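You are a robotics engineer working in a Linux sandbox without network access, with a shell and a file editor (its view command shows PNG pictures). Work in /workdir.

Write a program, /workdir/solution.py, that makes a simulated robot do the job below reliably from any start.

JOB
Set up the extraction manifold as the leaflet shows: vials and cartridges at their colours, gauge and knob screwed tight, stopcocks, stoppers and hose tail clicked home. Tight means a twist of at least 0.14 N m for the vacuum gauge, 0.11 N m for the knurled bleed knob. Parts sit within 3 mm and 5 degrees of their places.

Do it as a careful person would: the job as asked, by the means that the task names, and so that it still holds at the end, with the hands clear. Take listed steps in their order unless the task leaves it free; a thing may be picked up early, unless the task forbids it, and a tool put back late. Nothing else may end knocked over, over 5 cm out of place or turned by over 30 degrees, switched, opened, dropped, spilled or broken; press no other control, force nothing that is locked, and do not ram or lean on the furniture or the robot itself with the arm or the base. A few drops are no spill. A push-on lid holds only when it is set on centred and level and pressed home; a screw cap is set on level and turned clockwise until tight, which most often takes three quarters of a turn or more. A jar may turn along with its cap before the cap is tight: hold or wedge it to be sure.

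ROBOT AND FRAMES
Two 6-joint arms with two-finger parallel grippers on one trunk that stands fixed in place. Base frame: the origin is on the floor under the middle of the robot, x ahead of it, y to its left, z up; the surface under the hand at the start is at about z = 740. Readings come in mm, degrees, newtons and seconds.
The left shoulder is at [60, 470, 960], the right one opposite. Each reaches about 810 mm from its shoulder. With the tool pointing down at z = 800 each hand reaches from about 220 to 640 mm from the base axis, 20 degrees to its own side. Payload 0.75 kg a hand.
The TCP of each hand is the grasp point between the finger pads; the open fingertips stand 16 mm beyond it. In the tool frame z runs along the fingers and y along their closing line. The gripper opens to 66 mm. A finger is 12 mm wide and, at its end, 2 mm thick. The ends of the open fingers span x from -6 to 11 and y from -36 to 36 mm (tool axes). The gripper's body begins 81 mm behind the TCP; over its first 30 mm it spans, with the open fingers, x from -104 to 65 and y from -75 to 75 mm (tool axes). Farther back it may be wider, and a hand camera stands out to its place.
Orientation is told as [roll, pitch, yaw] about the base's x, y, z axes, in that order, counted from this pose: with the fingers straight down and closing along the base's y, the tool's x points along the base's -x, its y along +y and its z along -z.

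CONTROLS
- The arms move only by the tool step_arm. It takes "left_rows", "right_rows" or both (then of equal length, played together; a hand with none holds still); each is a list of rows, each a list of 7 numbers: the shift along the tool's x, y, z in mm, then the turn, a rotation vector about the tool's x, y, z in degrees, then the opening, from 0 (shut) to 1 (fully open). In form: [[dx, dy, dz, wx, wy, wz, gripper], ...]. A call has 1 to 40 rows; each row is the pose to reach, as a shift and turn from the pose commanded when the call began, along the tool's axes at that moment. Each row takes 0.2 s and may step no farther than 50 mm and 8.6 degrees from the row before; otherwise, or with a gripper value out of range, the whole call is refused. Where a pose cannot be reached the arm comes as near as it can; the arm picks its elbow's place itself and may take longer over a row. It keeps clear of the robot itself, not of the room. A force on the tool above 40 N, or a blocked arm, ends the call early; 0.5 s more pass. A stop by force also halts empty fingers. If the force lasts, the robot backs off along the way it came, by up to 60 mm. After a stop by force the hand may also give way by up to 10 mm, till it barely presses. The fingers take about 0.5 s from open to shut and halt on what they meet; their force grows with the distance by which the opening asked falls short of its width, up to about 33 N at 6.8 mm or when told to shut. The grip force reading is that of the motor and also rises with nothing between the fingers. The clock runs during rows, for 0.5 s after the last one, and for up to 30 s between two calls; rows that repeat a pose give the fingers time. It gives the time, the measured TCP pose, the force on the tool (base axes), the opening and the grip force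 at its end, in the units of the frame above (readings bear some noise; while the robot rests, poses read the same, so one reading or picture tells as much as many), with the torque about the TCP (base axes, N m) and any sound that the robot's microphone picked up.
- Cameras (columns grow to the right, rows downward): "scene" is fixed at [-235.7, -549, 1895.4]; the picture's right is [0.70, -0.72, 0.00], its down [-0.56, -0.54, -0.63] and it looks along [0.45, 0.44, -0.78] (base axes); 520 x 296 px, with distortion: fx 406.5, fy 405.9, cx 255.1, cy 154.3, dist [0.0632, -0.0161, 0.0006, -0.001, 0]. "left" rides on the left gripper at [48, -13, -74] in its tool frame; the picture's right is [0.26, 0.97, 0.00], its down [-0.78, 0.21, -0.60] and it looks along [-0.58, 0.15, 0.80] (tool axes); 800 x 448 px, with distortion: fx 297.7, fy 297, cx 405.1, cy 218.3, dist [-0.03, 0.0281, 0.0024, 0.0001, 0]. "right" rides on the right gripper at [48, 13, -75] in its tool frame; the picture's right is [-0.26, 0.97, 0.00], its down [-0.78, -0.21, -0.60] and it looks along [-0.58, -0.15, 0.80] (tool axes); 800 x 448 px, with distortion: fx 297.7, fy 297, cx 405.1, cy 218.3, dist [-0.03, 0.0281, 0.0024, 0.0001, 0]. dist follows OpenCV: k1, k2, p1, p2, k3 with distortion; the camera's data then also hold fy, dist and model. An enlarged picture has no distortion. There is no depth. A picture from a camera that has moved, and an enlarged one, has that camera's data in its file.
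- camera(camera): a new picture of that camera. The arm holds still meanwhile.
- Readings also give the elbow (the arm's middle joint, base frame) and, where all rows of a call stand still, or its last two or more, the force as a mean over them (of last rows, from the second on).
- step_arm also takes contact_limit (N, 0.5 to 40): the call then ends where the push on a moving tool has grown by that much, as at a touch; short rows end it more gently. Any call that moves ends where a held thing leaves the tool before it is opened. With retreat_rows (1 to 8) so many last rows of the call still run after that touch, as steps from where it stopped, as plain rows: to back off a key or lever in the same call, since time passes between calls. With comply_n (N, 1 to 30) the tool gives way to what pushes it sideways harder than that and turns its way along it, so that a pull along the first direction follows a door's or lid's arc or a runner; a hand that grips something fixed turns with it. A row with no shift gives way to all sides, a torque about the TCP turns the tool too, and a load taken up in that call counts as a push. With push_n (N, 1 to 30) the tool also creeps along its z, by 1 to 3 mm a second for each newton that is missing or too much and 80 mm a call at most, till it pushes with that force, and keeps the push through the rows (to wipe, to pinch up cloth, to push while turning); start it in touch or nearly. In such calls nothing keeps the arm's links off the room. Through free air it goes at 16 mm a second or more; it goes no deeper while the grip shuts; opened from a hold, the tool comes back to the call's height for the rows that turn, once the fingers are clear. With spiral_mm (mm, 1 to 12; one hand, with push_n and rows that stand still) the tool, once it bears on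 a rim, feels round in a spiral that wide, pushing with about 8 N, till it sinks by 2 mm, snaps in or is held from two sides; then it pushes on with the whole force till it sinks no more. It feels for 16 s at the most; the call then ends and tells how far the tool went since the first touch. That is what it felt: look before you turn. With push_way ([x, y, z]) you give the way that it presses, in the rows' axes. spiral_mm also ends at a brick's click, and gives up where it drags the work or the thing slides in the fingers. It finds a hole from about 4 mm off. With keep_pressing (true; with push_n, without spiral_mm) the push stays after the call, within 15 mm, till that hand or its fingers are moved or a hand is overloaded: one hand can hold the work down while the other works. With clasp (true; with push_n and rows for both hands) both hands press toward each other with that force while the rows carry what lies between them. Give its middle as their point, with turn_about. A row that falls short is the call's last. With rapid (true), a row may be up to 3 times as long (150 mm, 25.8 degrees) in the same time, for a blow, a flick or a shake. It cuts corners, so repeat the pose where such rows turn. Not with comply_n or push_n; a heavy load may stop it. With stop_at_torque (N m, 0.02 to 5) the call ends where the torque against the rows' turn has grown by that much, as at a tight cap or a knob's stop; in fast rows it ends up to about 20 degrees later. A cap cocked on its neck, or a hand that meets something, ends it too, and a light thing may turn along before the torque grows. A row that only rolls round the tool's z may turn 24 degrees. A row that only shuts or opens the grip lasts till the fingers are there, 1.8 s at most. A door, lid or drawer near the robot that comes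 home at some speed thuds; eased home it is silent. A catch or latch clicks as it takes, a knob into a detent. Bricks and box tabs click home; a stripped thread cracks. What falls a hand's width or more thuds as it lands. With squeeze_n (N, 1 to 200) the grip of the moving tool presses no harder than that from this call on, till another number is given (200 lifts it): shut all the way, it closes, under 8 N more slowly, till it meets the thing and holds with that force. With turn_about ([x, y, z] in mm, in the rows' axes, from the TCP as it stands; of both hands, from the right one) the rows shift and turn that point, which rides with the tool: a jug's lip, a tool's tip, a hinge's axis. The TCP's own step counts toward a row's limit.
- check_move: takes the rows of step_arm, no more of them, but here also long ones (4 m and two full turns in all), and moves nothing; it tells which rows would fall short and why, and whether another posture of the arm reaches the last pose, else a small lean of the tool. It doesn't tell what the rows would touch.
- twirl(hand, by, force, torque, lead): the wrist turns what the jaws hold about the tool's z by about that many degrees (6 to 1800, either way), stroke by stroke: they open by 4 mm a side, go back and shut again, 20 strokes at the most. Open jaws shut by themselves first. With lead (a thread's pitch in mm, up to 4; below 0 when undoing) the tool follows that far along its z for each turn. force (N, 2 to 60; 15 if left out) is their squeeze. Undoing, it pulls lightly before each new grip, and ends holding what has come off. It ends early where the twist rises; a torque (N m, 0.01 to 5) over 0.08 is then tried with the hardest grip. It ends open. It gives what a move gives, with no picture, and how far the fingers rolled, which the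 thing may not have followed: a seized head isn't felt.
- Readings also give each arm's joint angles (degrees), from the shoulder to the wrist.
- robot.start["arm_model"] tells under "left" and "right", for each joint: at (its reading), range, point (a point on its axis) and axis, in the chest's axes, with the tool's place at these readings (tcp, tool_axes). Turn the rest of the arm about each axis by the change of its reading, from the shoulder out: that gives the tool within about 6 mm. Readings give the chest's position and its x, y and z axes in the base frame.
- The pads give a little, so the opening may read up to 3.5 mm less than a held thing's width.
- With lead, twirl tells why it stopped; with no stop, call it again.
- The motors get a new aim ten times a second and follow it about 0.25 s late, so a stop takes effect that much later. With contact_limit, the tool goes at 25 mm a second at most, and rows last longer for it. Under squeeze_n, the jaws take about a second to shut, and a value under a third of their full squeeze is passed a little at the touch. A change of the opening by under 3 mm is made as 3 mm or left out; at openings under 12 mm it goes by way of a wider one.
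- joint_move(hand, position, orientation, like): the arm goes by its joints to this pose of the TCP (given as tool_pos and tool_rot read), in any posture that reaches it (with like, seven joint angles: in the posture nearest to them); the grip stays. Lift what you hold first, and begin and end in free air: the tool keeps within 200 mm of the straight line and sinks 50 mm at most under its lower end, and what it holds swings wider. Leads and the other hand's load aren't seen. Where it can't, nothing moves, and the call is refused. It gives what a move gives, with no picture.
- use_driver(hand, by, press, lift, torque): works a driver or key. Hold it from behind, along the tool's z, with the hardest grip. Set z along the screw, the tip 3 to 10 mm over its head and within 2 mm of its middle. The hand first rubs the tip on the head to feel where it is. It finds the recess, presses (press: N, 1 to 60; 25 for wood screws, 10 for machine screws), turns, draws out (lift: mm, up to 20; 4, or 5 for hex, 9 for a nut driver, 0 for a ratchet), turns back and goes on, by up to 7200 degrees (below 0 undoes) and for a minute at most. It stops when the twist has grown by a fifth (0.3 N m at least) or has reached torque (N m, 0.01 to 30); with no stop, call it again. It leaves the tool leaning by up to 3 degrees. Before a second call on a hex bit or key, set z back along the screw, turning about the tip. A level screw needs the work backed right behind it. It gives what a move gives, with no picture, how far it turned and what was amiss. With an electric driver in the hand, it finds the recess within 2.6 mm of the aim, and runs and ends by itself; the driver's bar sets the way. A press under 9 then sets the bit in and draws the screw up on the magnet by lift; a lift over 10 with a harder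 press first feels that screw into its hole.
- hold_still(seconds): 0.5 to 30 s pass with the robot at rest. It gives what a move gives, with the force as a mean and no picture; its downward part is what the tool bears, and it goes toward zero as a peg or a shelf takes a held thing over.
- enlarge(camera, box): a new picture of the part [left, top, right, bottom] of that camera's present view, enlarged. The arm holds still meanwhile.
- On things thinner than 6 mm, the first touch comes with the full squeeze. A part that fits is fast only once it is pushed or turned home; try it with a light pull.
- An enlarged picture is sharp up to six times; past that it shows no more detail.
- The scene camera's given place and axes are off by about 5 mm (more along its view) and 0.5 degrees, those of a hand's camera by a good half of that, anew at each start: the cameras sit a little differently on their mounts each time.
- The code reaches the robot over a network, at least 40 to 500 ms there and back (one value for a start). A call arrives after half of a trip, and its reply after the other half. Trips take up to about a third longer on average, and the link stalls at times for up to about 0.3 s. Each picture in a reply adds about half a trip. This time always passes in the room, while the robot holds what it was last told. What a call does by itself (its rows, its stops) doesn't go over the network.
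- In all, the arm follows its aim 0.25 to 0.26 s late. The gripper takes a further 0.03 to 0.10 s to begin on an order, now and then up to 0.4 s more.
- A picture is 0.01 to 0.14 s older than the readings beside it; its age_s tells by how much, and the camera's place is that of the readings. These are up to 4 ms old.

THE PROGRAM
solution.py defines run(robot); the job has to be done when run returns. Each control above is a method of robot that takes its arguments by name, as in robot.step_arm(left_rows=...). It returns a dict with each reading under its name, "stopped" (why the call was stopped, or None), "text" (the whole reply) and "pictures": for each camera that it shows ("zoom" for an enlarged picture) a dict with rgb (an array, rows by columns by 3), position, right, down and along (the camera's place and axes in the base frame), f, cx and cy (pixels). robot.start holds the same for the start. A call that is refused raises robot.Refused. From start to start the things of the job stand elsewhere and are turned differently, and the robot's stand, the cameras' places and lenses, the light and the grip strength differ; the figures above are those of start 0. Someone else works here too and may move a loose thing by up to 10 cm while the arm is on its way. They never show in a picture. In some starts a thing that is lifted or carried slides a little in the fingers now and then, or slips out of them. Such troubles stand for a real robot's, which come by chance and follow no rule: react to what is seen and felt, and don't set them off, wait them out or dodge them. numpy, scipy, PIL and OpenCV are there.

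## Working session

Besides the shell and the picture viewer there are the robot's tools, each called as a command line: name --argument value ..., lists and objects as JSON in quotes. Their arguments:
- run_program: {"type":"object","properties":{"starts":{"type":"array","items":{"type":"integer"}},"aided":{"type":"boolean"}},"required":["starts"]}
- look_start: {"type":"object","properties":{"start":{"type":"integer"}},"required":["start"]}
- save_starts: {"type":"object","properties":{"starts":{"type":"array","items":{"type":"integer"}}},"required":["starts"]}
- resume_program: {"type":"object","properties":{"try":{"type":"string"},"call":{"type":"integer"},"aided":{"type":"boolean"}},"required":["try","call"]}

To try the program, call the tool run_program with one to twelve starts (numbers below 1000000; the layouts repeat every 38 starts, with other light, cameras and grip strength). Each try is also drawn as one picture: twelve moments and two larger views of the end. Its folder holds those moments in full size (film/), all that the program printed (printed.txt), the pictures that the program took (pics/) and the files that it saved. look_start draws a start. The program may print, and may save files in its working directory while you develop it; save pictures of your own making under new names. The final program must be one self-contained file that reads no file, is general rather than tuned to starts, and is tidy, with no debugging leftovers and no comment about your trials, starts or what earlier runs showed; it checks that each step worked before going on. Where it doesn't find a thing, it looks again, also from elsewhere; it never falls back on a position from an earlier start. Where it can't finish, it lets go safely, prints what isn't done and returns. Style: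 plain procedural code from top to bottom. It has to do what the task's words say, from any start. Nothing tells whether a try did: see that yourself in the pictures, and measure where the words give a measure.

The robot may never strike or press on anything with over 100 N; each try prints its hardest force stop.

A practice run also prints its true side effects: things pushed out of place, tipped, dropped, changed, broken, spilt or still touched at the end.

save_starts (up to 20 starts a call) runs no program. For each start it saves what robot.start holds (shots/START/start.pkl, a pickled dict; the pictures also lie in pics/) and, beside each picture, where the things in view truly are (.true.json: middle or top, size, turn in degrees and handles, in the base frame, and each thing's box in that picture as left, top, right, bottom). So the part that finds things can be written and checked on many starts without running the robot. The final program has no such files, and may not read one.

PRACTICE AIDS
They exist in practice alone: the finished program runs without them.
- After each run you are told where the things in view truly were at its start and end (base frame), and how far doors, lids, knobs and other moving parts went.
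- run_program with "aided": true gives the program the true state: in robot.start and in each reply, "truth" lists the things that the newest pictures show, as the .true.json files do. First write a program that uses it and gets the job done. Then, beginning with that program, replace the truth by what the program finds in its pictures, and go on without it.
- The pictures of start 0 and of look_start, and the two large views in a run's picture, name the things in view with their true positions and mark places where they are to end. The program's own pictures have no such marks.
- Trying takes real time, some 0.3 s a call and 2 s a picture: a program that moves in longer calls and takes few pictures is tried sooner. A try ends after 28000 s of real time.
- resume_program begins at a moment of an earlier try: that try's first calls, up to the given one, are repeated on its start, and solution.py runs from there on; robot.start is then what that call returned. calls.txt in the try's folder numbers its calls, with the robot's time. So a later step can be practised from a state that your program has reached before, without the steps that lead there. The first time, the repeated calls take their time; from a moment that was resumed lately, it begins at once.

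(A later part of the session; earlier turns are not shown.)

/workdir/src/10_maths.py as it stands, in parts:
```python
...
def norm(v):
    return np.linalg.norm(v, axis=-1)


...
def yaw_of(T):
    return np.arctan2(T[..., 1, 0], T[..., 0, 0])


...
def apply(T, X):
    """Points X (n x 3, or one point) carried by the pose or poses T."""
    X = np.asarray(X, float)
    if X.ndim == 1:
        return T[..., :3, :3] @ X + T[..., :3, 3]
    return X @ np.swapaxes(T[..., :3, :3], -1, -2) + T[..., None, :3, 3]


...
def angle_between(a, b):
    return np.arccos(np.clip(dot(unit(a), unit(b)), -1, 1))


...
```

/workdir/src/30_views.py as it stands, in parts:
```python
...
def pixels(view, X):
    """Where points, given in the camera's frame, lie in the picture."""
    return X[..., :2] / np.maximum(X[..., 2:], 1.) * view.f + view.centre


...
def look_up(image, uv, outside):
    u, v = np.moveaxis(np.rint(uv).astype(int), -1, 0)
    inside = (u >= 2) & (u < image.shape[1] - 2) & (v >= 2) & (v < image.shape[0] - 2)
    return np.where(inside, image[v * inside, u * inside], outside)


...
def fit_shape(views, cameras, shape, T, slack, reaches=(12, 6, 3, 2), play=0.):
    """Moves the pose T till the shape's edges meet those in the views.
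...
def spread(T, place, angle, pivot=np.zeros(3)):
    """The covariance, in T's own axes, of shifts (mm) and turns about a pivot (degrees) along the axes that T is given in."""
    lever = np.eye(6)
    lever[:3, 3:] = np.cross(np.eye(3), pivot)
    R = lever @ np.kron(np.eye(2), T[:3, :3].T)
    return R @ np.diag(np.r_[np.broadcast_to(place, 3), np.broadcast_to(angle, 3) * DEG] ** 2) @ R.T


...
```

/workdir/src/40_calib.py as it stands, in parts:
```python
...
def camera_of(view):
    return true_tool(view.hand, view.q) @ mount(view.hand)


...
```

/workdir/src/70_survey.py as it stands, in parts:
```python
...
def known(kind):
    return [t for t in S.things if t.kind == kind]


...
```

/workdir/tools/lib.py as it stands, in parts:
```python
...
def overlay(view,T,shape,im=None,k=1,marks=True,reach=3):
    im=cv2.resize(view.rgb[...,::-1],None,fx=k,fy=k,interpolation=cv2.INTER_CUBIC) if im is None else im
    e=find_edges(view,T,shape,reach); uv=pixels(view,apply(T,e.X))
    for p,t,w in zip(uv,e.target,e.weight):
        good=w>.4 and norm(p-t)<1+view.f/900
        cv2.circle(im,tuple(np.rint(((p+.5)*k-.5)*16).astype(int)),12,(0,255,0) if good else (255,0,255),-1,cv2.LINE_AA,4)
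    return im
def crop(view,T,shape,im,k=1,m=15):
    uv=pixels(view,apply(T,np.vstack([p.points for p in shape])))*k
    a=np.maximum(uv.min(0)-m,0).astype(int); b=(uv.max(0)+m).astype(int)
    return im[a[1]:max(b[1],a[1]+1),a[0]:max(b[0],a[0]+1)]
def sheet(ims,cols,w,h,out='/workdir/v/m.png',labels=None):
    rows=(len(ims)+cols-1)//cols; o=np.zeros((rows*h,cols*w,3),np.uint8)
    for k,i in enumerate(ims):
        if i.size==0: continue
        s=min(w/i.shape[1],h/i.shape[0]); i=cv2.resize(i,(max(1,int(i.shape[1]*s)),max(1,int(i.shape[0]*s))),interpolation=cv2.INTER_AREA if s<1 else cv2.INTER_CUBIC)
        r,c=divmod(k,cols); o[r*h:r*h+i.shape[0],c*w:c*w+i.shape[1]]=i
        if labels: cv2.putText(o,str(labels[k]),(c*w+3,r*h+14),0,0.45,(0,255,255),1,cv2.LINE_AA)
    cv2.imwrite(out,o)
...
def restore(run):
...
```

```bash
cd /workdir && cat src/80_handle.py src/90_job.py tools/exp19.py tools/live.py tools/lib.py tools/mock.py tools/mkwarm.py tools/show.py tools/t_plan.py
```

```text
# ------------------------------------------------------------------ taking and putting

WEIGHT = {"carrier": .15, "cover": .25, "gauge": .1, "vial": .03}


def outline(thing):
    return apply(thing.T, np.vstack([p.points[::3] for p in thing.shape]))


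def parts_before(view, thing):
    """The parts that may hide a thing in a view."""
    eye = camera_of(view)[:3, 3]
    return [t for t in S.things if t.kind in RESTS and t is not thing
            and (thing.kind in PLATES or norm(middle_of(t) - eye) < norm(middle_of(thing) - eye))]


def refit_plate(view, plate, place=4.):
    """A plate's pose as one view has it, or None if it isn't where it was."""
    view = masked(view, parts_before(view, plate))
    first = np.clip(place * view.f / norm(plate.T[:3, 3] - camera_of(view)[:3, 3]), 6, 40)
    fit = fit_shape([view], [camera_of(view)], plate.shape, plate.T, spread(plate.T, [place, place, 2], [.5, .5, place / 2]),
                    np.geomspace(first, 2, 5))
    note("  plate", plate.kind, fit.share, fit.counts[0], gap(plate.T, fit.T) * [1, 1, 1, 57, 57, 57])
    return fit.T if fit.share > .5 and fit.counts[0] > 40 else None


def refit(hand, thing):
    """Looks at a thing from where the hand stands and corrects its pose; tells whether it is there."""
    view = take_view(hand, outline(thing), 3.2)
    if thing.kind in PLATES:
        T = refit_plate(view, thing)
    else:
        fit = fit_part(thing.kind, thing.T, [masked(view, parts_before(view, thing))], (5, 5, 1.2), (2, 2, 8))
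        note("  refit", thing.kind, fit.rating, fit.share, fit.counts[0], fit.T[:3, 3] - thing.T[:3, 3], gap(thing.T, fit.T)[3:] / DEG, fit.T[2, :3])
        T = fit.T if fit.rating > .45 else None
    if T is not None:
        thing.T = T
    return T is not None


def check_grip(hand, slide=2.):
    """Looks how the held thing sits in the fingers; tells whether it was seen."""
    held = S.held[hand]
    view = take_view(hand, outline(held.thing), 4)
    slack = spread(held.grip, [slide, .3, slide], [.7, 1.5 * slide, .7], inv(held.grip)[:3, 3])
    slack[5, 5] += (3 * DEG) ** 2
    first = np.clip(2.5 * slide * view.f / 120, 8, 40)
    fit = fit_shape([view], [mount(hand)], held.thing.shape, held.grip, slack, np.geomspace(first, 2, 5))
    note("  grip", held.thing.kind, fit.share, fit.counts[0], fit.T[:3, 3] - held.grip[:3, 3], turn_vector(fit.T[:3, :3] @ held.grip[:3, :3].T) / DEG,
         "sd", np.sqrt(np.diag(np.linalg.inv(fit.firmness + np.linalg.inv(slack)))) * [1, 1, 1, 57, 57, 57])
    if fit.share > .5:
        held.grip, held.thing.T = fit.T, tool(hand) @ fit.T
    return fit.share > .5


def set_fingers(hand, opening, **options):
    return send(hand, [S.aim[hand]], opening, **options)


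def centred(G):
    """The pose that a round thing takes in the tool's frame when the fingers close on it."""
    axis, nearest = G[:3, 2], G[:3, 3] + G[:3, 2] * dot(G[:3, 2], [PAD_MIDDLE, 0, 10] - G[:3, 3])
    return shift(*nearest * [1, 0, 1]) @ pose(swing(axis, axis * [1, 0, 1])) @ shift(*-nearest) @ G


def take(thing, move):
    """Grips a thing and lifts it."""
    hand = move.hand
    activate(hand)
    travel(hand, joints_for(hand, thing.T @ inv(move.G) @ shift(0, 0, -stand_off(thing.kind, move.G))), opening_for(move.radius))
    if not refit(hand, thing):
        raise Trouble(f"the {thing.kind} is not where it was")
    T = thing.T @ inv(move.G)
    glide(hand, T @ shift(0, 0, -stand_off(thing.kind, move.G) + 8))
    glide(hand, T)
    arrive(hand, T, .8, EZ * 10, 3)
    thing.tried.append((hand, move.G))
    grip = centred(inv(tool(hand)) @ thing.T)
    reply = set_fingers(hand, 0)
    note("  closed", S.width[hand], "of", 2 * move.radius, reply[hand + "_grasp_force"])
    if abs(S.width[hand] + 1 - 2 * move.radius) > 3.5:
        raise Trouble(f"the fingers missed the {thing.kind}")
    S.held[hand], S.load[hand] = Record(thing=thing, grip=grip, radius=move.radius), WEIGHT.get(family(thing.kind), 0.)
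    glide(hand, shift(0, 0, 25) @ tool(hand), 7)
    check_grip(hand)


def let_go(hand):
    """Opens the fingers and draws the hand back."""
    held = S.held[hand]
    ease(hand, rows=1)
    S.held[hand], S.load[hand] = None, 0.
    set_fingers(hand, opening_for(held.radius))
    glide(hand, tool(hand) @ shift(0, 0, -stand_off(held.thing.kind, held.grip)))


def best_turn(hand, place):
    """The turn about its own axis with which the held thing is best brought to a place."""
    held = S.held[hand]
    turns = AZIMUTHS[:1] if held.thing.kind in KEYED else AZIMUTHS
    cost = rate_tools(hand, pose_at(place) @ turns @ inv(held.grip), stand_off(held.thing.kind, held.grip),
                      opening_for(held.radius), place.lift, [held.thing])
    note("  turn", cost.min())
    return turns[cost.argmin()]


def sink(hand, seat, step):
    """Lowers the held thing step by step toward its seat, bearing down where it sticks; gives how far above that it stops."""
    held, force = S.held[hand], 0
    height = held.thing.T[2, 3] - seat[2, 3]
    while height > .6 and force < 12:
        before, reach = height, .5 if force else min(step, height + .5)
        reply = bear_down(hand, shift(0, 0, height - reach) @ seat @ inv(held.grip), force, held.grip[:3, 3], 2, 2)
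        height = held.thing.T[2, 3] - seat[2, 3]
        note("  sink", force, held.thing.T[:3, 3] - seat[:3, 3], reply[hand + "_contact_force"], S.width[hand])
        if reply["stopped"]:
            break
        force = 0 if before - height > min(step / 2.5, before / 2) else force + 5
    return height


def press(hand, forces):
    held = S.held[hand]
    T = tool(hand)
    for force in forces:
        reply = bear_down(hand, T, force, held.grip[:3, 3], 2, 2)
        note("  press", force, held.thing.T[:3, 3] - apply(T, held.grip[:3, 3]), reply[hand + "_contact_force"], S.width[hand])
        if reply["stopped"] or "click" in reply["text"]:
            break


def put(hand, place):
    """Brings the held thing over a place and lowers it in; gives how far above its seat it stops."""
    held = S.held[hand]
    turned = best_turn(hand, place)
    seat = pose_at(place) @ turned
    travel(hand, joints_for(hand, shift(0, 0, place.lift) @ seat @ inv(held.grip)))
    if place.lift > place.sunk + 25:
        glide(hand, shift(0, 0, place.sunk + 14) @ seat @ inv(held.grip), 16)
    if place.plate and held.thing.kind in RESTS:
        check_grip(hand, 1.)
        T = refit_plate(take_view(hand, seat[:3, 3] + EZ * place.sunk, 1.5), place.plate)
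        if T is not None:
            seat = T @ place.at @ turned
    for above, tolerance in ((6, 1.), (2, .45)):
        T = shift(0, 0, place.sunk + above) @ seat @ inv(held.grip)
        glide(hand, T)
        arrive(hand, T, tolerance if place.plate else 3, held.grip[:3, 3])
    return sink(hand, seat, 3.5 if place.sunk < 20 else 7)


# ------------------------------------------------------------------ the job

CHAMBER_FLOOR, CARRIER_FLOOR, COVER_SEAT = 8., 4., 91.


def seats():
    """For each step of the leaflet, the kinds of things that it takes and their places."""
    chamber, carrier, cover = (known(kind)[0] for kind in ("chamber", "carrier", "cover"))
    return [[("hose tail", place_on(chamber, shift(*STUDS["hose tail"], BLOCK_TOP), 9.6))],
            [(kind, place_on(chamber, shift(*STUDS[kind], BLOCK_TOP), 11)) for kind in ("knob", "gauge")],
            [("carrier", place_on(chamber, shift(0, 0, CHAMBER_FLOOR), RIM - CHAMBER_FLOOR, 128))],
            [(colour + " vial", place_on(carrier, shift(*at, CARRIER_FLOOR), CARRIER_TOP - CARRIER_FLOOR, 122)) for colour, at in PORTS.items()],
            [("cover", place_on(chamber, shift(0, 0, COVER_SEAT), RIM - COVER_SEAT, 44))],
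            [("stopper", place_on(cover, shift(*at, PORT_TOP - 8), 8)) for at in SPARE_PORTS],
            [("stopcock", place_on(cover, shift(*at, PORT_TOP - 8), 8)) for at in PORTS.values()],
            [(colour + " cartridge", place_on(cover, shift(*at, PORT_TOP + 20), 10)) for colour, at in PORTS.items()]]
import sys; sys.path.insert(0,'/workdir/tools')
from live import *
def bring(thing,goal,forces=()):
    for n in range(4):
        S.tag=thing.kind
        move=plan(thing,goal); take(thing,move); thing.tried=[]
        h=put(move.hand,move.place); note('put',thing.kind,h)
        if move.place is goal and forces: press(move.hand,forces)
        let_go(move.hand)
        if thing.kind in PLATES: thing.T=pose_at(move.place)
        note('after',refit(move.hand,thing),gap(pose_at(move.place),thing.T)*[1,1,1,57,57,57])
        if move.place is goal: thing.home=goal; return
def do(step,forces=(),count=9):
    for kind,g in sorted(seats()[step],key=lambda s:-min(norm(pose_at(s[1])[:3,3]-SHOULDER[h]) for h in HANDS))[:count]:
        t=next(t for t in sorted(known(kind),key=lambda t:getattr(t,'mode',None) is None or t.mode.name!='plugged') if not t.home)
        bring(t,g,forces)
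@guarded
def run(robot):
    warm(robot,'W'); n=start_no(); F=(8,14,20,26,32)
    if n==0: do(2); do(3,(),2); do(4,(8,16))
    if n==7: do(0,F); do(1,(8,))
    if n==8: do(4,(8,16)); do(5,F,1); do(6,F,1); do(7,F,1)
"""dev harness for live experiments"""
import sys; sys.path.insert(0,'/workdir/tools')
from lib import *
import lib
LOG=[]; ECHO[0]=False
class Rec:
    def __init__(s,robot): s.r=robot; s.start=robot.start; s.Refused=robot.Refused
    def __getattr__(s,k):
        def f(**kw):
            t=time.time(); r=getattr(s.r,k)(**kw)
            LOG.append((k,kw,{a:b for a,b in r.items() if a!='pictures'},time.time()-t)); CLOCK[0]=r.get('time_s',CLOCK[0])
            x=' | '.join(l for l in r.get('text','').split('\n') if l and not l.startswith(('left_','right_','chest','truth','time_s','left joints allow','right joints allow','stops so far')))
            if x and k not in('camera','enlarge'): note('   >>',len(LOG),k,x[:400])
            return r
        return f
def save(**extra): pickle.dump(dict(log=LOG,**extra),open('log.pkl','wb'))
def extra_text(r): return ' | '.join(l for l in r['text'].split('\n') if not l.startswith(('left_','right_','chest','truth')))
ALL=[]
_take=take_view
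def _logged(*a,**k):
    v=_take(*a,**k); v.n=len(ALL); v.tag=getattr(S,'tag',''); v.truth=LOG[-1][2].get('truth')
    d={a:b for a,b in v.__dict__.items() if a not in('rgb','hidden','maps','blank')}; d['png']=cv2.imencode('.png',v.rgb,[cv2.IMWRITE_PNG_COMPRESSION,1])[1]; d['blank']=np.packbits(v.blank); d['call']=len(LOG); ALL.append(d); return v
lib.take_view=take_view=_logged
def dump(**extra):
    st={k:v for k,v in S.__dict__.items() if k not in('robot','views','likeness')}
    pickle.dump(dict(log=LOG,views=ALL,state=st,kept=[v.n for v in S.views],truth=S.robot.start.get('truth'),**extra),open('log.pkl','wb'))
def truth_of(name): return [o for o in S.robot.start['truth'] if name in o['name']]

def all_truth():
    T={}
    for r in [S.robot.start]+[l[2] for l in LOG]:
        for o in r.get('truth') or []: T[(o['name'],*o['centre'])]=o
    return list(T.values())
def guarded(fn):
    import traceback
    def run(robot):
        try: fn(Rec(robot))
        except Exception: print("".join(traceback.format_exc().splitlines(True)[-7:])); note(traceback.format_exc())
        print('cpu',round(time.process_time()),'calls',len(LOG)); dump()
    return run
def start_no(): return int(os.getcwd().split('start')[-1])
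def warm(robot,run):
    begin(robot)
    st=pickle.load(open(f'/workdir/runs/{run}_start{start_no()}/log.pkl','rb'))['state']
    for k in('errors','things','sightings','calibrated','doubt','unknown','table_top'): setattr(S,k,st[k])
    for h in HANDS: learn_colours(h,st['gain'][h])
    for t in S.things: t.shape=SHAPES[t.kind] if t.kind in SHAPES else t.shape; t.tried=[]; t.home=None
"""dev: load the src parts as one namespace"""
import glob, sys, pickle, time, json, os
os.environ.setdefault('OMP_NUM_THREADS','1'); os.environ.setdefault('OPENBLAS_NUM_THREADS','1')
import numpy as np, cv2
np.set_printoptions(precision=2,suppress=True,linewidth=190)
cv2.setNumThreads(1)
NOTES=[]; ECHO=[True]; CLOCK=[0]
def note(*a):
    line=f'{CLOCK[0]:.0f} '+' '.join(f'{x:.2f}' if isinstance(x,(float,np.floating)) else str(x) for x in a)
    if ECHO[0]: print(line)
    else:
        with open('notes.txt','a') as f: f.write(line+'\n')
for _f in sorted(glob.glob('/workdir/src/[0-9]*.py')): exec(compile(open(_f).read(),_f,'exec'),globals())
def overlay(view,T,shape,im=None,k=1,marks=True,reach=3):
    im=cv2.resize(view.rgb[...,::-1],None,fx=k,fy=k,interpolation=cv2.INTER_CUBIC) if im is None else im
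    e=find_edges(view,T,shape,reach); uv=pixels(view,apply(T,e.X))
    for p,t,w in zip(uv,e.target,e.weight):
        good=w>.4 and norm(p-t)<1+view.f/900
        cv2.circle(im,tuple(np.rint(((p+.5)*k-.5)*16).astype(int)),12,(0,255,0) if good else (255,0,255),-1,cv2.LINE_AA,4)
    return im
def crop(view,T,shape,im,k=1,m=15):
    uv=pixels(view,apply(T,np.vstack([p.points for p in shape])))*k
    a=np.maximum(uv.min(0)-m,0).astype(int); b=(uv.max(0)+m).astype(int)
    return im[a[1]:max(b[1],a[1]+1),a[0]:max(b[0],a[0]+1)]
def sheet(ims,cols,w,h,out='/workdir/v/m.png',labels=None):
    rows=(len(ims)+cols-1)//cols; o=np.zeros((rows*h,cols*w,3),np.uint8)
    for k,i in enumerate(ims):
        if i.size==0: continue
        s=min(w/i.shape[1],h/i.shape[0]); i=cv2.resize(i,(max(1,int(i.shape[1]*s)),max(1,int(i.shape[0]*s))),interpolation=cv2.INTER_AREA if s<1 else cv2.INTER_CUBIC)
        r,c=divmod(k,cols); o[r*h:r*h+i.shape[0],c*w:c*w+i.shape[1]]=i
        if labels: cv2.putText(o,str(labels[k]),(c*w+3,r*h+14),0,0.45,(0,255,255),1,cv2.LINE_AA)
    cv2.imwrite(out,o)
def load_run(run,names=None):
    import ana
    L=pickle.load(open(f'/workdir/runs/{run}/log.pkl','rb')); st=L[0][2]
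    S.errors={h:np.zeros(15) for h in HANDS}; S.gain={h:np.ones(3) for h in HANDS}; S.sightings=[]; S.calibrated=False; S.likeness={}; S.shyness=.01
    S.given_mount={h:inv(tool_reading(st,h))@picture_pose(st['pictures'][h]) for h in HANDS}
    V=[]
    for p in ana.pics(run):
        h=p['hand']
        if h=='scene': continue
        v=make_view(h,p,backward_near(h,picture_pose(p)@inv(S.given_mount[h]),joint_reading(p['rd'],h)),p['rd'][h+'_width']); v.name=p.get('name'); v.zoom=p['zoom']; v.truth=p.get('truth'); V.append(v)
    for h in HANDS:
        if any(v.hand==h for v in V): learn_colours(h,table_gain([v for v in V if v.hand==h]))
    return st,V
def grid_(l,w,n,m,at=(0,0)): return np.stack(np.meshgrid(np.linspace(-l/2,l/2,n),np.linspace(-w/2,w/2,m)),-1).reshape(-1,2)+at
def ring_(l,w,n,m,at=(0,0)):
    g=grid_(l,w,n,m); return g[(abs(g[:,0])>l/2-1)|(abs(g[:,1])>w/2-1)]+at
def tune(fn,x0,V,Ts,free_pose=True,reaches=(5,3,2),sig=3.,names=None):
    """shape dimensions from views; Ts: poses in the cameras' frames"""
    x=np.array(x0,float); x0=x.copy(); Ts=list(Ts); n=len(x)
    for reach in reaches:
        sh=fn(x); N=np.eye(n)/sig**2; g=(x0-x)/sig**2; res=[]; var=[fn(x+.05*d) for d in np.eye(n)]
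        for k,v in enumerate(V):
            if free_pose: Ts[k]=fit_shape([v],[np.eye(4)],sh,Ts[k],spread(Ts[k],5,2),(reach,)).T
            T=Ts[k]; e=find_edges(v,T,sh,reach)
            if len(e.X)<5: continue
            miss,Jp=edge_equations(v,T,e); uv=pixels(v,apply(T,e.X))
            def dist(p):
                H=cv2.convexHull(pixels(v,apply(T,p.points)).astype(np.float32)); return np.array([cv2.pointPolygonTest(H,(float(a),float(b)),True) for a,b in uv])
            D=np.array([dist(p) for p in sh]); own=abs(D).argmin(0); J=np.zeros((len(uv),n))
            for j in range(n):
                for i,p in enumerate(var[j]):
                    if (own==i).any() and not np.array_equal(p.points,sh[i].points): J[own==i,j]=((dist(p)-D[i])/.05)[own==i]
            w=e.weight/(1+(miss/(reach/3))**2); A=np.c_[J,Jp]; H=A.T@(A*w[:,None]); b=A.T@(w*miss)
            if free_pose:
                K=H[:n,n:]@np.linalg.inv(H[n:,n:]+np.linalg.inv(spread(T,5,2))); N+=H[:n,:n]-K@H[n:,:n]; g+=b[:n]-K@b[n:]
            else: N+=H[:n,:n]; g+=b[:n]
            res+=list(abs(miss[e.weight>.5]))
        x=x+np.linalg.solve(N,g)
    print('tuned',x,'+-',np.sqrt(np.diag(np.linalg.inv(N)))*.5,'res',np.round(np.median(res),2),len(res))
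    return x,Ts
def restore(run):
    D=pickle.load(open(f'/workdir/runs/{run}/log.pkl','rb')); S.__dict__.clear(); S.__dict__.update(D['state']); S.likeness={}
    for h in S.gain: learn_colours(h,S.gain[h])
    V=[]
    for d in D['views']:
        v=Record(**{k:x for k,x in d.items() if k not in('png','blank')}); v.rgb=cv2.imdecode(d['png'],1); v.blank=np.unpackbits(d['blank']).reshape(448,800); v.maps={}; v.hidden=finger_mask(v,(-1,1),3); V.append(v)
    S.views=[V[k] for k in D['kept']]
    for t in S.things: t.shape=SHAPES[t.kind] if t.kind in SHAPES else t.shape
    return D,V
def report_cal(free=True,rows=True):
    if free:
        for t in S.things:
            if t.kind in PLATES: t.stay.slack=spread(t.T,[100,100,10],[.1,.1,50])
    calibrate(8)
    for h in HANDS: print(h,S.errors[h]*np.r_[[57.3]*9,1,1,1,[57.3]*3])
    print({t.kind:np.round(t.stay.T[2,3]-t.stay.height,1).item() for t in S.things if t.kind in PLATES})
    for s in S.sightings:
        if s.plate:
            m=gap(s.stay.T,true_tool(s.hand,s.q)@mount(s.hand)@s.seen); 
            if rows: print(s.hand,s.plate.kind,round(s.misfit,1),np.r_[s.stay.T[:3,:3]@m[:3],s.stay.T[:3,:3]@m[3:]/DEG],weight_torque(s.hand,s.q)[1:3])
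    print('misfit',np.percentile([s.misfit for s in S.sightings],[50,80,100]))
"""dev: a kinematic stand-in for the robot, to catch plain errors"""
import sys; sys.path.insert(0,'/workdir/tools')
from lib import *
class Mock:
    class Refused(Exception): pass
    def __init__(s,n):
        s.start=pickle.load(open(f'/workdir/shots/{n}/start.pkl','rb')); s.t=0
        s.q={h:joint_reading(s.start,h) for h in HANDS}; s.aim=dict(s.q); s.w={h:66. for h in HANDS}; s.stop={h:0. for h in HANDS}
    def reply(s):
        r=dict(time_s=s.t,stopped=None,text='',pictures={})
        for h in HANDS:
            T=forward(h,s.q[h]); r[h+'_tool_pos']=T[:3,3].round(1); r[h+'_tool_rot']=Rotation.from_matrix(T[:3,:3]@TOOL_DOWN).as_euler('xyz',degrees=True).round(1)
            r[h+'_joint angles']=np.insert(s.q[h]/joint_signs(h),2,0).round(1); r[h+'_width']=s.w[h]; r[h+'_contact_force']=[0,0,0]; r[h+'_torque']=[0,0,0]; r[h+'_grasp_force']=0
        return r
    def go(s,h,aim):
        s.aim[h]=aim; sag,fr=lag(h,s.q[h]); s.q[h]=np.clip(s.q[h],aim-sag-fr,aim-sag+fr); s.t+=.2
    def step_arm(s,left_rows=None,right_rows=None,**k):
        text=''
        for h,rows in(('left',left_rows),('right',right_rows)):
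            if rows is None: continue
            assert 1<=len(rows)<=40; T0=forward(h,s.aim[h]); rows=np.array(rows,float); d=np.diff(np.vstack([np.zeros(7),rows]),axis=0)
            assert np.isfinite(rows).all() and norm(d[:,:3]).max()<=50 and norm(d[:,3:6]).max()<=8.6 and 0<=rows[:,6].min() and rows[:,6].max()<=1
            for r in rows:
                a=backward_near(h,T0@nudge(r[:6]*[1,1,1,DEG,DEG,DEG]),s.aim[h])
                if not np.isfinite(a).all(): text='out of reach'; break
                s.go(h,a); s.w[h]=r[6]*66 if r[6]>0 else s.stop[h]
        s.t+=.8; return {**s.reply(),'text':text}
    def joint_move(s,hand,position,orientation,like=None):
        s.go(hand,backward_near(hand,pose(Rotation.from_euler('xyz',orientation,degrees=True).as_matrix()@TOOL_DOWN,position),s.q[hand])); return s.reply()
    def hold_still(s,seconds): s.t+=seconds; return s.reply()
    def twirl(s,**k): return s.reply()
    def check_move(s,**k): return s.reply()
    def camera(s,camera,name=None,z=1):
        p=dict(s.start['pictures'][camera]); T=forward(camera,s.q[camera])@S.given_mount[camera]; s.t+=.6
        p.update(position=T[:3,3],right=T[:3,0],down=T[:3,1],along=T[:3,2]); return {'pictures':{name or camera:p}}
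    def enlarge(s,camera,box):
        assert 0<=box[0]<box[2]<=800 and 0<=box[1]<box[3]<=448,box
        return s.camera(camera,'zoom')
if __name__=='__main__':
    n=int(sys.argv[1]); os.makedirs(f'/tmp/m_start{n}',exist_ok=True); os.chdir(f'/tmp/m_start{n}'); os.system('rm -f notes.txt')
    G={}; exec(compile(open('/workdir/solution.py').read(),'solution.py','exec'),G); m=Mock(n); import lib
    _take=lib.take
    def take(thing,move): m.stop[move.hand]=2*move.radius-1; return _take(thing,move)
    lib.take=G['take']=take; _refit=lib.refit
    def refit(hand,thing): T=thing.T; _refit(hand,thing); thing.T=T; return True
    lib.refit=G['refit']=refit
    G['run'](m); print('mock time',round(m.t))
"""dev: builds runs/W_startN/log.pkl, a surveyed state, from a recorded survey (missing vials filled in from the truth)"""
import sys; sys.path.insert(0,'/workdir/tools')
from lib import *
import lib
ims=[]
for n in map(int,sys.argv[2:]):
    D,V=restore(f'{sys.argv[1]}_start{n}'); S.views=[v for v in V if v.f<600 and v.n<46 and (v.f>400 or v.n<9)]; ECHO[0]=False; os.chdir('/tmp')
    S.things=[t for t in S.things if t.kind not in RESTS]; lib.recalibrate(); S.table_top=table_top(S.views); ims.append(np.dstack([S.table_top*100,layer_map(S.views,'table',TABLE,BENCH[0],4,(175,378))[0]*255,S.table_top*100]).astype(np.uint8)[::-1])
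    lib.inspect=lambda *a:None; collect_parts(S.views,BENCH,.55)
    for k in missing():
        o=[o for o in D['truth'] if all(w in o['name'].split() for w in k.split())][0]; print(n,'filled',k)
        S.things.append(Record(kind=k,shape=SHAPES[k],home=None,T=shift(*o['centre'][:2],740),mode=RESTS[k][0],floor=TABLE))
    S.unknown=[]; os.makedirs(f'/workdir/runs/W_start{n}',exist_ok=True)
    pickle.dump(dict(state={k:v for k,v in S.__dict__.items() if k not in('views','likeness')},views=[],kept=[],truth=D['truth']),open(f'/workdir/runs/W_start{n}/log.pkl','wb'))
sheet(ims,len(ims),175,378,out=f'/workdir/v/m{sys.argv[2]}.png')
"""dev: show.py RUN n n n ... : a sheet of logged views; without numbers a list"""
import sys; sys.path.insert(0,'/workdir/tools')
from lib import *
os.system('rm -f /workdir/v/m.png'); ims=[]; labels=[]; args=sys.argv[1:]; cols=3
for a in args:
    if 'start' in a:
        D=pickle.load(open(f'/workdir/runs/{a}/log.pkl','rb')); run=a
        if a==args[-1]:
            for d in D['views']: print(d['n'],d['hand'][0],round(D['log'][d['call']-1][2].get('time_s',0) or max(l[2].get('time_s',0) for l in D['log'][:d['call']])),d['tag'],round(d['f']/298,1),end='; ')
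    elif a[0]=='c': cols=int(a[1:])
    else:
        d=D['views'][int(a)]; ims.append(cv2.imdecode(d['png'],1)[...,::-1]); labels.append(f"{run[:3]}/{run.split('start')[1]} #{a} {d['tag']}")
if ims: w=1600//cols; sheet(ims,cols,w,int(w*.56),labels=labels)
import sys; sys.path.insert(0,'/workdir/tools')
from lib import *
import lib
from layouts import layout
def from_truth(n):
    restore('W_start0'); S.errors={h:np.zeros(15) for h in HANDS}; keep=[t for t in S.things if t.kind=='leaflet']; S.things=[]
    for o in layout(n):
        w=o['name'].split(); k=next((k for k in SHAPES if all(x in w for x in k.split())),None)
        if 'gauge' in w: k='gauge'
        if k is None: print('?',o['name']); continue
        c=np.array(o['centre']); yaw=o['yaw']*DEG; z=o['foot_top_z'][0]
        if k in PLATES: S.things.append(Record(kind=k,shape=SHAPES[k],T=level(*c[:2],740,yaw)@shift(-54*(k=='chamber'),0,0)))
        elif k in RESTS:
            modes=[m for m in RESTS[k] if (m.name in('lying',))==(o['tilt']>45)]
            m=next((m for m in modes if bool(m.sunk)==(745<z<754)),modes[0])
            S.things.append(Record(kind=k,shape=SHAPES[k],T=level(*c[:2],758 if z>745 else 740,yaw if o['tilt']>45 else S.random.uniform(0,6))@m.T,mode=m))
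    return S.things
def play(verbose=True):
    for h in HANDS: S.q[h]=joints_for(h,pose(about(2,SIDE[h]*.5)@TOOL_DOWN,PARKING[h]))
    done=[]
    for t in S.things: t.tried=[]
    for step in seats():
        for kind,g in sorted(step,key=lambda s:-min(norm(pose_at(s[1])[:3,3]-SHOULDER[h]) for h in HANDS)):
            t=next((t for t in known(kind) if not any(t is d for d in done)),None)
            if t is None: continue
            done.append(t)
            for n in range(5):
                t0=time.time()
                try: m=plan(t,g)
                except Trouble as e: print('   !!!!',t.kind,e,getattr(t,'mode',Record(name='')).name,t.T[:3,3]); break
                if time.time()-t0>4: print('     ',round(time.time()-t0,1),'s')
                t.T=pose_at(m.place); t.mode=m.place.mode or Record(name='port')
                if m.place is g: break
            t.T=pose_at(g)
if __name__=='__main__':
    for n in sys.argv[1:]:
        restore(f'W_start{n}'); S.grips={}; S.load=dict.fromkeys(HANDS,0.); print('=====',n); play()
```

```bash
cd /workdir && cat tools/layouts.py && python tools/show.py 019_start0 && echo && python tools/show.py 018_start0 | head -c 1500; ls runs | tail -20; ls runs/019_start0
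```

```text
import sys; sys.path.insert(0,'/workdir/tools')
from lib import *
def layout(n):
    T={}
    for f in sorted(glob.glob(f'/workdir/shots/{n}/pics/*.true.json')):
        j=json.load(open(f))
        for o in (j if isinstance(j,list) else j.get('things',[])): T[(o['name'],*o['centre'])]=o
    return list(T.values())
if __name__=='__main__':
    print(layout(0)[0])
    for n in range(38):
        L=layout(n); c=[o for o in L if 'chamber' in o['name']][0]
        T=level(*c['centre'][:2],740,c['yaw']*DEG if 'yaw' in c else c['turn']*DEG)@shift(-54,0,0)
        s=f"{n:2d} {T[0,3]:.0f},{T[1,3]:4.0f} yaw {yaw_of(T)/DEG:4.0f} "
        for k,p in [*STUDS.items(),('p-',(-84,0)),('p+',(84,0))]:
            X=apply(T,[*p,0]); s+=f" {k[:2]} "+'/'.join(f"{norm((X-SHOULDER[h])[:2]):.0f}" for h in HANDS)
        for k in('carrier','cover'):
            for o in L:
                if k in o['name']: s+=f" {k[:2]} {norm((np.array(o['centre'])-SHOULDER['left'])[:2]):.0f}"
        s+=' | '+' '.join(o['name'].split()[-1][:5]+str(o['tilt']) for o in L if o['tilt']>10)
        print(s)
0 l 15 carrier 1.0; 1 l 24 carrier 1.0; 2 l 88 carrier 1.0; 3 l 100 red vial 2.8; 4 l 113 red vial 2.1; 5 l 124 red vial 2.1; 6 l 124 red vial 1.5; 7 l 157 red vial 2.8; 8 l 165 yellow vial 2.8; 9 l 176 yellow vial 2.1; 10 l 185 yellow vial 2.1; 11 l 185 yellow vial 1.5; 12 l 211 yellow vial 2.8; 13 l 218 cover 1.0; 14 l 228 cover 1.0; 15 l 274 cover 1.0; 
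0 l 12  1.0; 1 l 16  1.0; 2 l 16  2.6; 3 r 20  1.0; 4 r 24  1.0; 5 r 24  2.6; 6 l 35  1.6; 7 l 40  1.6; 8 l 45  1.6; 9 l 49  1.6; 10 l 57  1.6; 11 l 65  1.6; 12 l 72  1.6; 13 l 77  1.6; 14 l 85  1.6; 15 l 91  1.6; 16 l 94  1.6; 17 l 105  1.6; 18 l 112  1.8; 19 l 115  1.8; 20 l 119  1.8; 21 l 122  1.8; 22 l 125  1.8; 23 l 129  1.0; 24 l 132  1.0; 25 r 145  1.6; 26 r 148  1.6; 27 r 152  1.6; 28 r 156  1.6; 29 r 163  1.6; 30 r 167  1.6; 31 r 172  1.6; 32 r 177  1.6; 33 r 182  1.6; 34 r 186  1.6; 35 r 190  1.8; 36 r 192  1.8; 37 r 195  1.8; 38 r 198  1.8; 39 r 201  1.8; 40 r 204  1.8; 41 r 209  1.0; 42 r 212  1.0; 43 l 250  1.8; 44 l 253  1.8; 45 l 257  1.8; 46 l 260  1.8; 47 l 263  1.8; 48 r 271  1.8; 49 r 274  1.8; 50 r 278  1.8; 51 r 281  1.8; 52 r 283  1.8; 53 r 287  1.8; 54 l 298  1.8; 55 l 302  1.8; 56 l 305  1.8; 57 l 308  1.8; 58 l 312  1.8; 59 r 323  1.8; 60 r 326  1.8; 61 r 329  1.8; 62 r 333  1.8; 63 r 336  1.8; 64 r 339  1.8; 65 r 348  2.4; 66 r 353  2.4; 67 l 365  2.4; 68 l 373  2.4; 69 l 377  1.8; 70 l 381  1.8; 71 l 384  1.8; 72 l 387  1.8; 73 l 392  1.8; 74 r 401  1.8; 75 r 404  1.8; 76 r 407  1.8; 77 r 411  1.8; 78 r 414  1.8; 79 r 418  1.8; 80 l 430  2.4; 81 l 434  2.4; 017_start0
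017_start30
017_start7
018_start0
018_start14
018_start21
018_start30
018_start7
018_start8
019_start0
019_start7
019_start8
020_start0
020_start7
020_start8
W_start0
W_start21
W_start30
W_start7
W_start8
calls.txt
film
film.png
log.pkl
notes.txt
pics
printed.txt
solution.py
```

```bash
cd /workdir && cat > /tmp/a.py <<'E'
import sys; sys.path.insert(0,'/workdir/tools')
from lib import *
out=[]
for run in ['018_start0','018_start7','018_start8','018_start14','018_start21','018_start30']:
    D,V=restore(run); c=known('cover')[0]
    for v in V:
        C=camera_of(v); p=apply(c.T,[0,0,15]); X=apply(inv(C),p)
        if X[2]<50: continue
        uv=pixels(v,X[None])
        if look_up(v.hidden,uv,1)[0]: continue
        ang=angle_between(p-C[:3,3],-EZ)/DEG
        out.append((ang,v.f/norm(X),run,v.n,crop(v,inv(C)@c.T,c.shape,v.rgb[...,::-1].copy())))
out=[o for o in out if o[1]>.8]
out.sort(key=lambda o:-o[0]*o[1]**.15)
for o in out[:6]: print(o[:4])
os.system('rm -f /workdir/v/m.png')
sheet([o[4] for o in out[:6]],3,530,300)
E
python /tmp/a.py; tail -22 runs/019_start0/notes.txt | cut -c1-200
```

```text
(np.float64(62.66724597951375), np.float64(0.9013082191827777), '018_start0', 12)
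(np.float64(62.07410223639277), np.float64(0.960100026334484), '018_start30', 17)
(np.float64(58.603277326865665), np.float64(0.9408045948592587), '018_start7', 10)
(np.float64(49.00998750859667), np.float64(2.4880787442096075), '018_start14', 60)
(np.float64(55.74156311123765), np.float64(1.0334447834620264), '018_start7', 12)
(np.float64(54.369525250342676), np.float64(1.1157843573702042), '018_start8', 16)
228   grip cover 0.96 398 [ 0.31 -0.32  0.2 ] [ 0.08 -0.15 -0.03] sd [0.04 0.06 0.04 0.08 0.03 0.03]
228   turn 0.40
239   arrive [-0.58 -0.77 -0.94]
241   arrive [-0.86 -0.37 -1.03]
243   arrive [ 0.21  0.48 -1.06]
244   arrive [-1.97  1.36 -0.94]
246   arrive [-1.17  0.45 -0.04]
248   arrive [-0.42 -0.25 -0.55]
250   arrive [-0.64  0.44  0.66]
252   arrive [ 0.08  0.86 -2.66]
254   arrive [-0.41  0.58 -0.02]
257   sink 0 [ 1.36  0.53 24.02] [5.7, -1.3, 7.7] 23.40
259   sink 0 [ 1.45  0.52 23.92] [-2.6, 4.8, 7.3] 23.40
260   sink 5 [ 1.15  2.13 20.75] [-9.3, 11.1, 2.5] 23.70
262   sink 0 [ 2.08  2.35 18.45] [5.1, 1.0, 11.0] 23.80
264   sink 5 [ 2.08  2.36 18.36] [5.7, -0.6, 14.4] 23.80
265   sink 10 [ 2.2   2.46 18.26] [-4.6, 7.8, 13.6] 24.00
265 put cover 18.26
267   press 8 [-0.02  0.17  0.01] [1.2, 1.5, 14.5] 24.00
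268   press 16 [-0.02  0.17 -0.09] [-4.6, 3.3, 20.3] 24.00
274   plate cover 0.35 326 [ 0.28 -0.1   2.94 -0.24  0.54  1.92]
274 after False [0. 0. 0. 0. 0. 0.]
```

View /workdir/v/m.png

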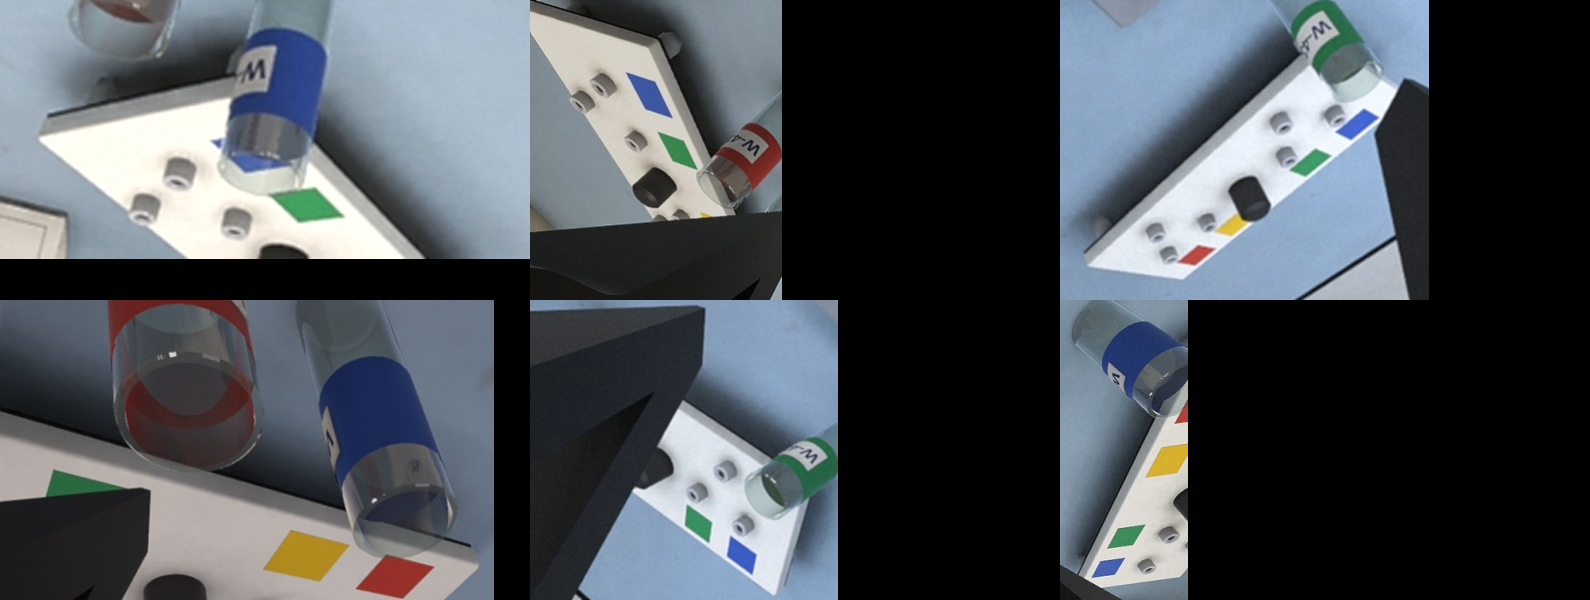

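```bash
cd /workdir && cat > /tmp/a.py <<'E'
import sys; sys.path.insert(0,'/workdir/tools')
from lib import *
ims=[]
for run,n in [('018_start0',12),('018_start30',17),('018_start7',10),('018_start7',12),('018_start8',16)]:
    D,V=restore(run); c=known('cover')[0]; v=V[n]; C=camera_of(v)
    T=fit_shape([v],[C],c.shape,c.T,spread(c.T,[3,3,.5],[.2,.2,1]),(6,3,2)).T; G=inv(C)@T
    for sx in(-1,1):
        for sy in(-1,1):
            eye=inv(G)[:3,3]; foot=np.array([108*sx,43*sy,0.]); top=foot+(eye-foot)*30/eye[2]
            if abs(top[0])<121 and abs(top[1])<56: continue
            uv=pixels(v,apply(G,foot)[None])[0]
            if look_up(v.hidden,uv[None],1)[0]: continue
            k=8; a=(uv-20).astype(int); im=cv2.resize(v.rgb[a[1]:a[1]+40,a[0]:a[0]+40,::-1],None,fx=k,fy=k,interpolation=cv2.INTER_CUBIC)
            if im.size==0: continue
            im=(255*(im/255.)**.6).astype(np.uint8)
            for z,r in((0,5),(8,5)):
                P=(pixels(v,apply(G,np.c_[CIRCLE*r+foot[:2],np.full(36,z)]))-a+.5)*k
                for p in P[::2]: cv2.circle(im,tuple(p.astype(int)),1,(0,0,255) if z==0 else (0,255,0),-1)
            ims.append(im)
os.system('rm -f /workdir/v/m.png'); print(len(ims))
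sheet(ims[:8],4,320,320)
E
python /tmp/a.py
```

```text
Traceback (most recent call last):
  File "/tmp/a.py", line 13, in <module>
    k=8; a=(uv-20).astype(int); im=cv2.resize(v.rgb[a[1]:a[1]+40,a[0]:a[0]+40,::-1],None,fx=k,fy=k,interpolation=cv2.INTER_CUBIC)
                                   ~~~~~~~~~~^^^^^^^^^^^^^^^^^^^^^^^^^^^^^^^^^^^^^^^^^^^^^^^^^^^^^^^^^^^^^^^^^^^^^^^^^^^^^^^^^^^^
cv2.error: OpenCV(4.12.0) /io/opencv/modules/imgproc/src/resize.cpp:4208: error: (-215:Assertion failed) !ssize.empty() in function 'resize'
```

View /workdir/v/m.png

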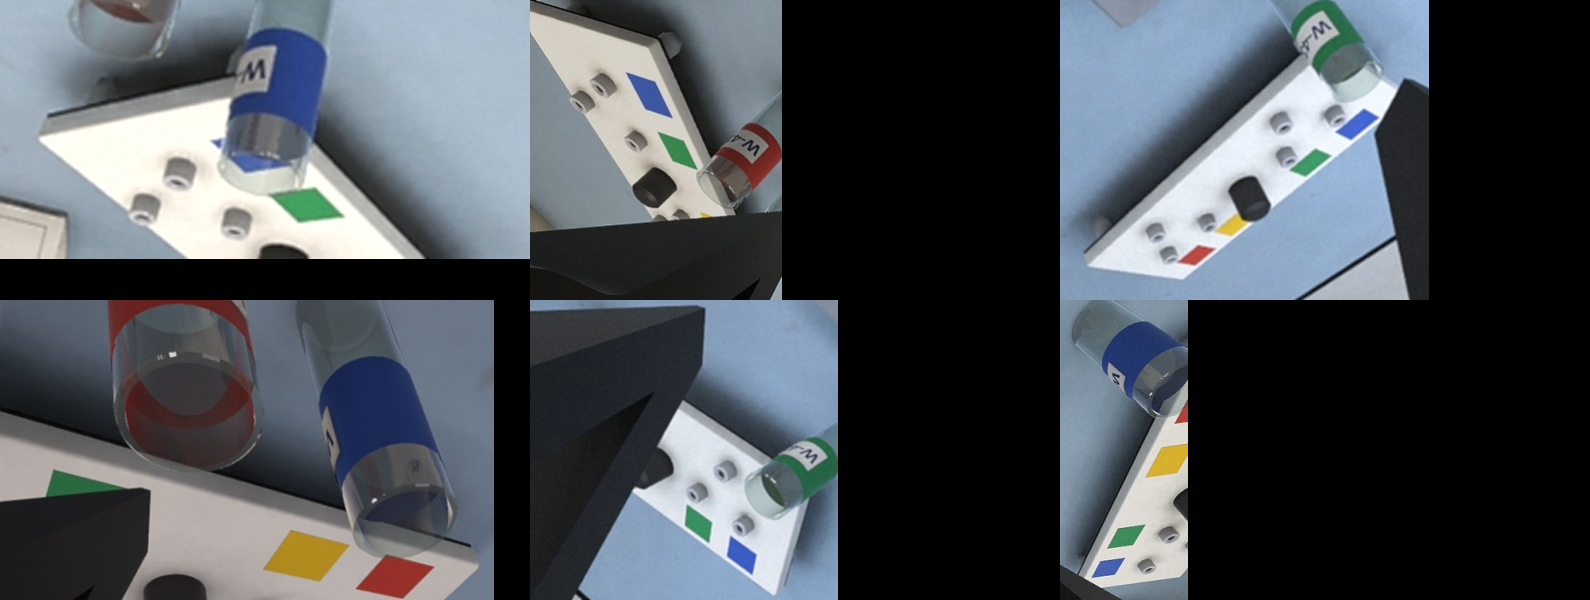

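```bash
cd /workdir && sed -i 's/k=8; a=(uv-20).astype(int);/k=8; a=np.maximum(uv-20,0).astype(int);/' /tmp/a.py && python /tmp/a.py
```

```text
10
```

View /workdir/v/m.png

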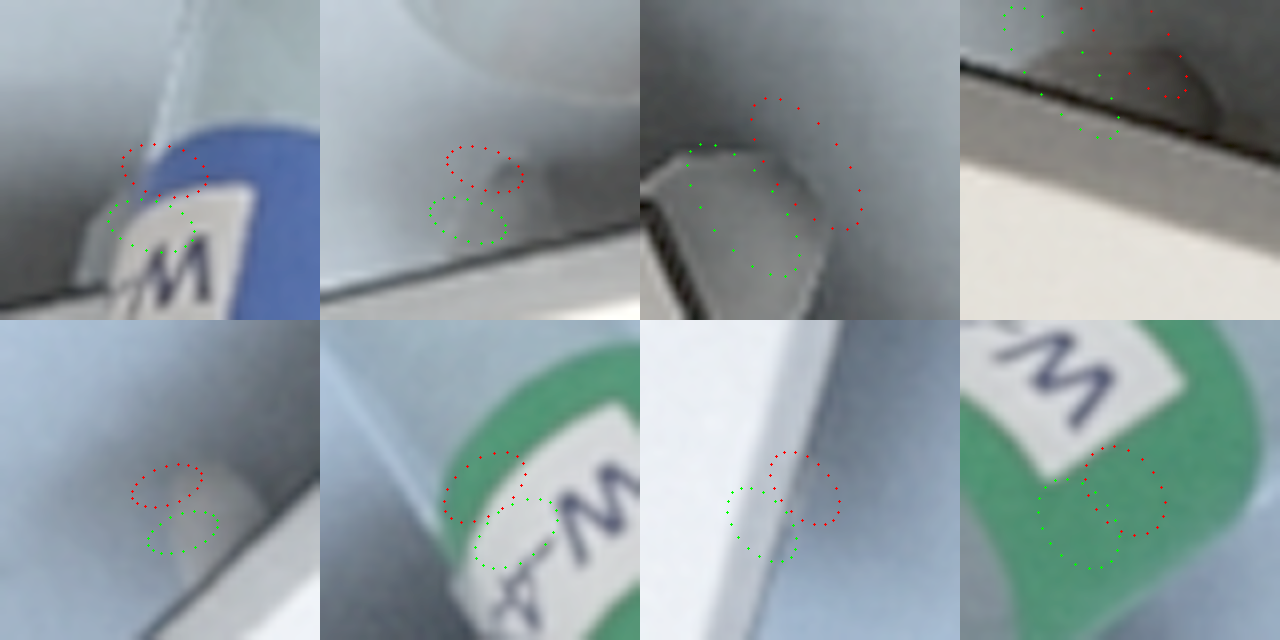

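```bash
cd /workdir && cat > /tmp/a.py <<'E'
import sys; sys.path.insert(0,'/workdir/tools')
from lib import *
D,V=restore('019_start0'); c=known('chamber')[0]; k=known('carrier')[0]
v=V[2]; C=camera_of(v); print([ (o['name'],o['centre'],o['yaw']) for o in D['truth'] if 'chamber' in o['name']], apply(c.T,[54,0,0]), yaw_of(c.T)/DEG)
f=fit_shape([v],[C],c.shape,c.T,spread(c.T,[4,4,2],[.5,.5,2]),(10,6,4,3,2)); print(f.share,f.counts,gap(c.T,f.T)*[1,1,1,57,57,57],np.sqrt(np.diag(np.linalg.inv(f.firmness)))*[1,1,1,57,57,57])
im=overlay(v,inv(C)@f.T,c.shape,k=1.5)
g=fit_shape([v],[C],k.shape,k.T,spread(k.T,[4,4,2],[.5,.5,2]),(10,6,4,3,2)); print(g.share,g.counts,gap(f.T,g.T)*[1,1,1,57,57,57])
im=overlay(v,inv(C)@g.T,k.shape,im,k=1.5)
os.system('rm -f /workdir/v/m.png'); cv2.imwrite('/workdir/v/m.png',im)
for l in D['log']:
    if l[2].get('stopped'): print(l[2]['text']); break
E
python /tmp/a.py; grep -h '>>' runs/019_start*/notes.txt | cut -c1-330 | sort -k5 | uniq -f4 | head
```

```text
100    >> 60 step_arm heard: snap
171    >> 99 step_arm stopped in row 3 (right hand): the force on the tool passed its limit at 40 N (the readings are from after the stop); the commanded pose is now the measured oneTraceback (most recent call last):
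  File "/tmp/a.py", line 4, in <module>
    v=V[2]; C=camera_of(v); print([ (o['name'],o['centre'],o['yaw']) for o in D['truth'] if 'chamber' in o['name']], apply(c.T,[54,0,0]), yaw_of(c.T)/DEG)
                                                                              ~^^^^^^^^^
TypeError: 'NoneType' object is not iterable
```

View /workdir/v/m.png

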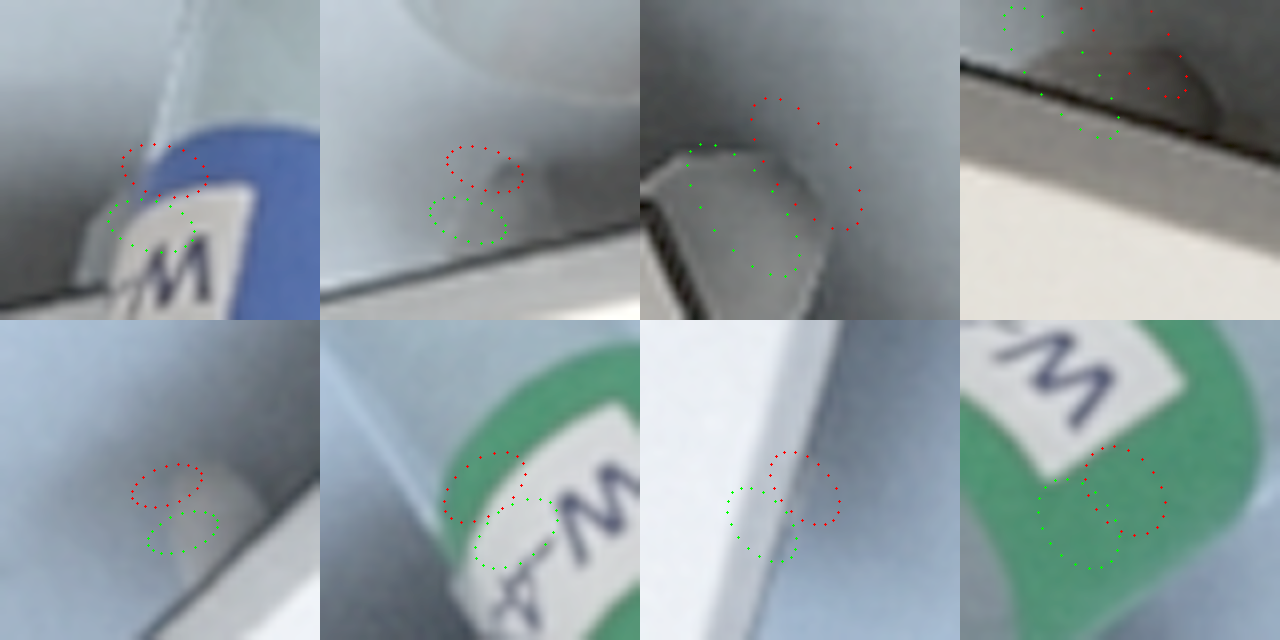

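```bash
cd /workdir && sed -i "s/; print(\[ (o\['name'\].*$//" /tmp/a.py && python /tmp/a.py && echo ok
```

```text
0.886154379707332 [171] [-0.22  1.52 -0.76  0.27  0.33 -0.15] [0.29 0.37 0.28 0.19 0.53 0.07]
0.8363401303615247 [270] [-1.8  -1.06  9.17 -0.07 -0.23  0.22]
ok
```

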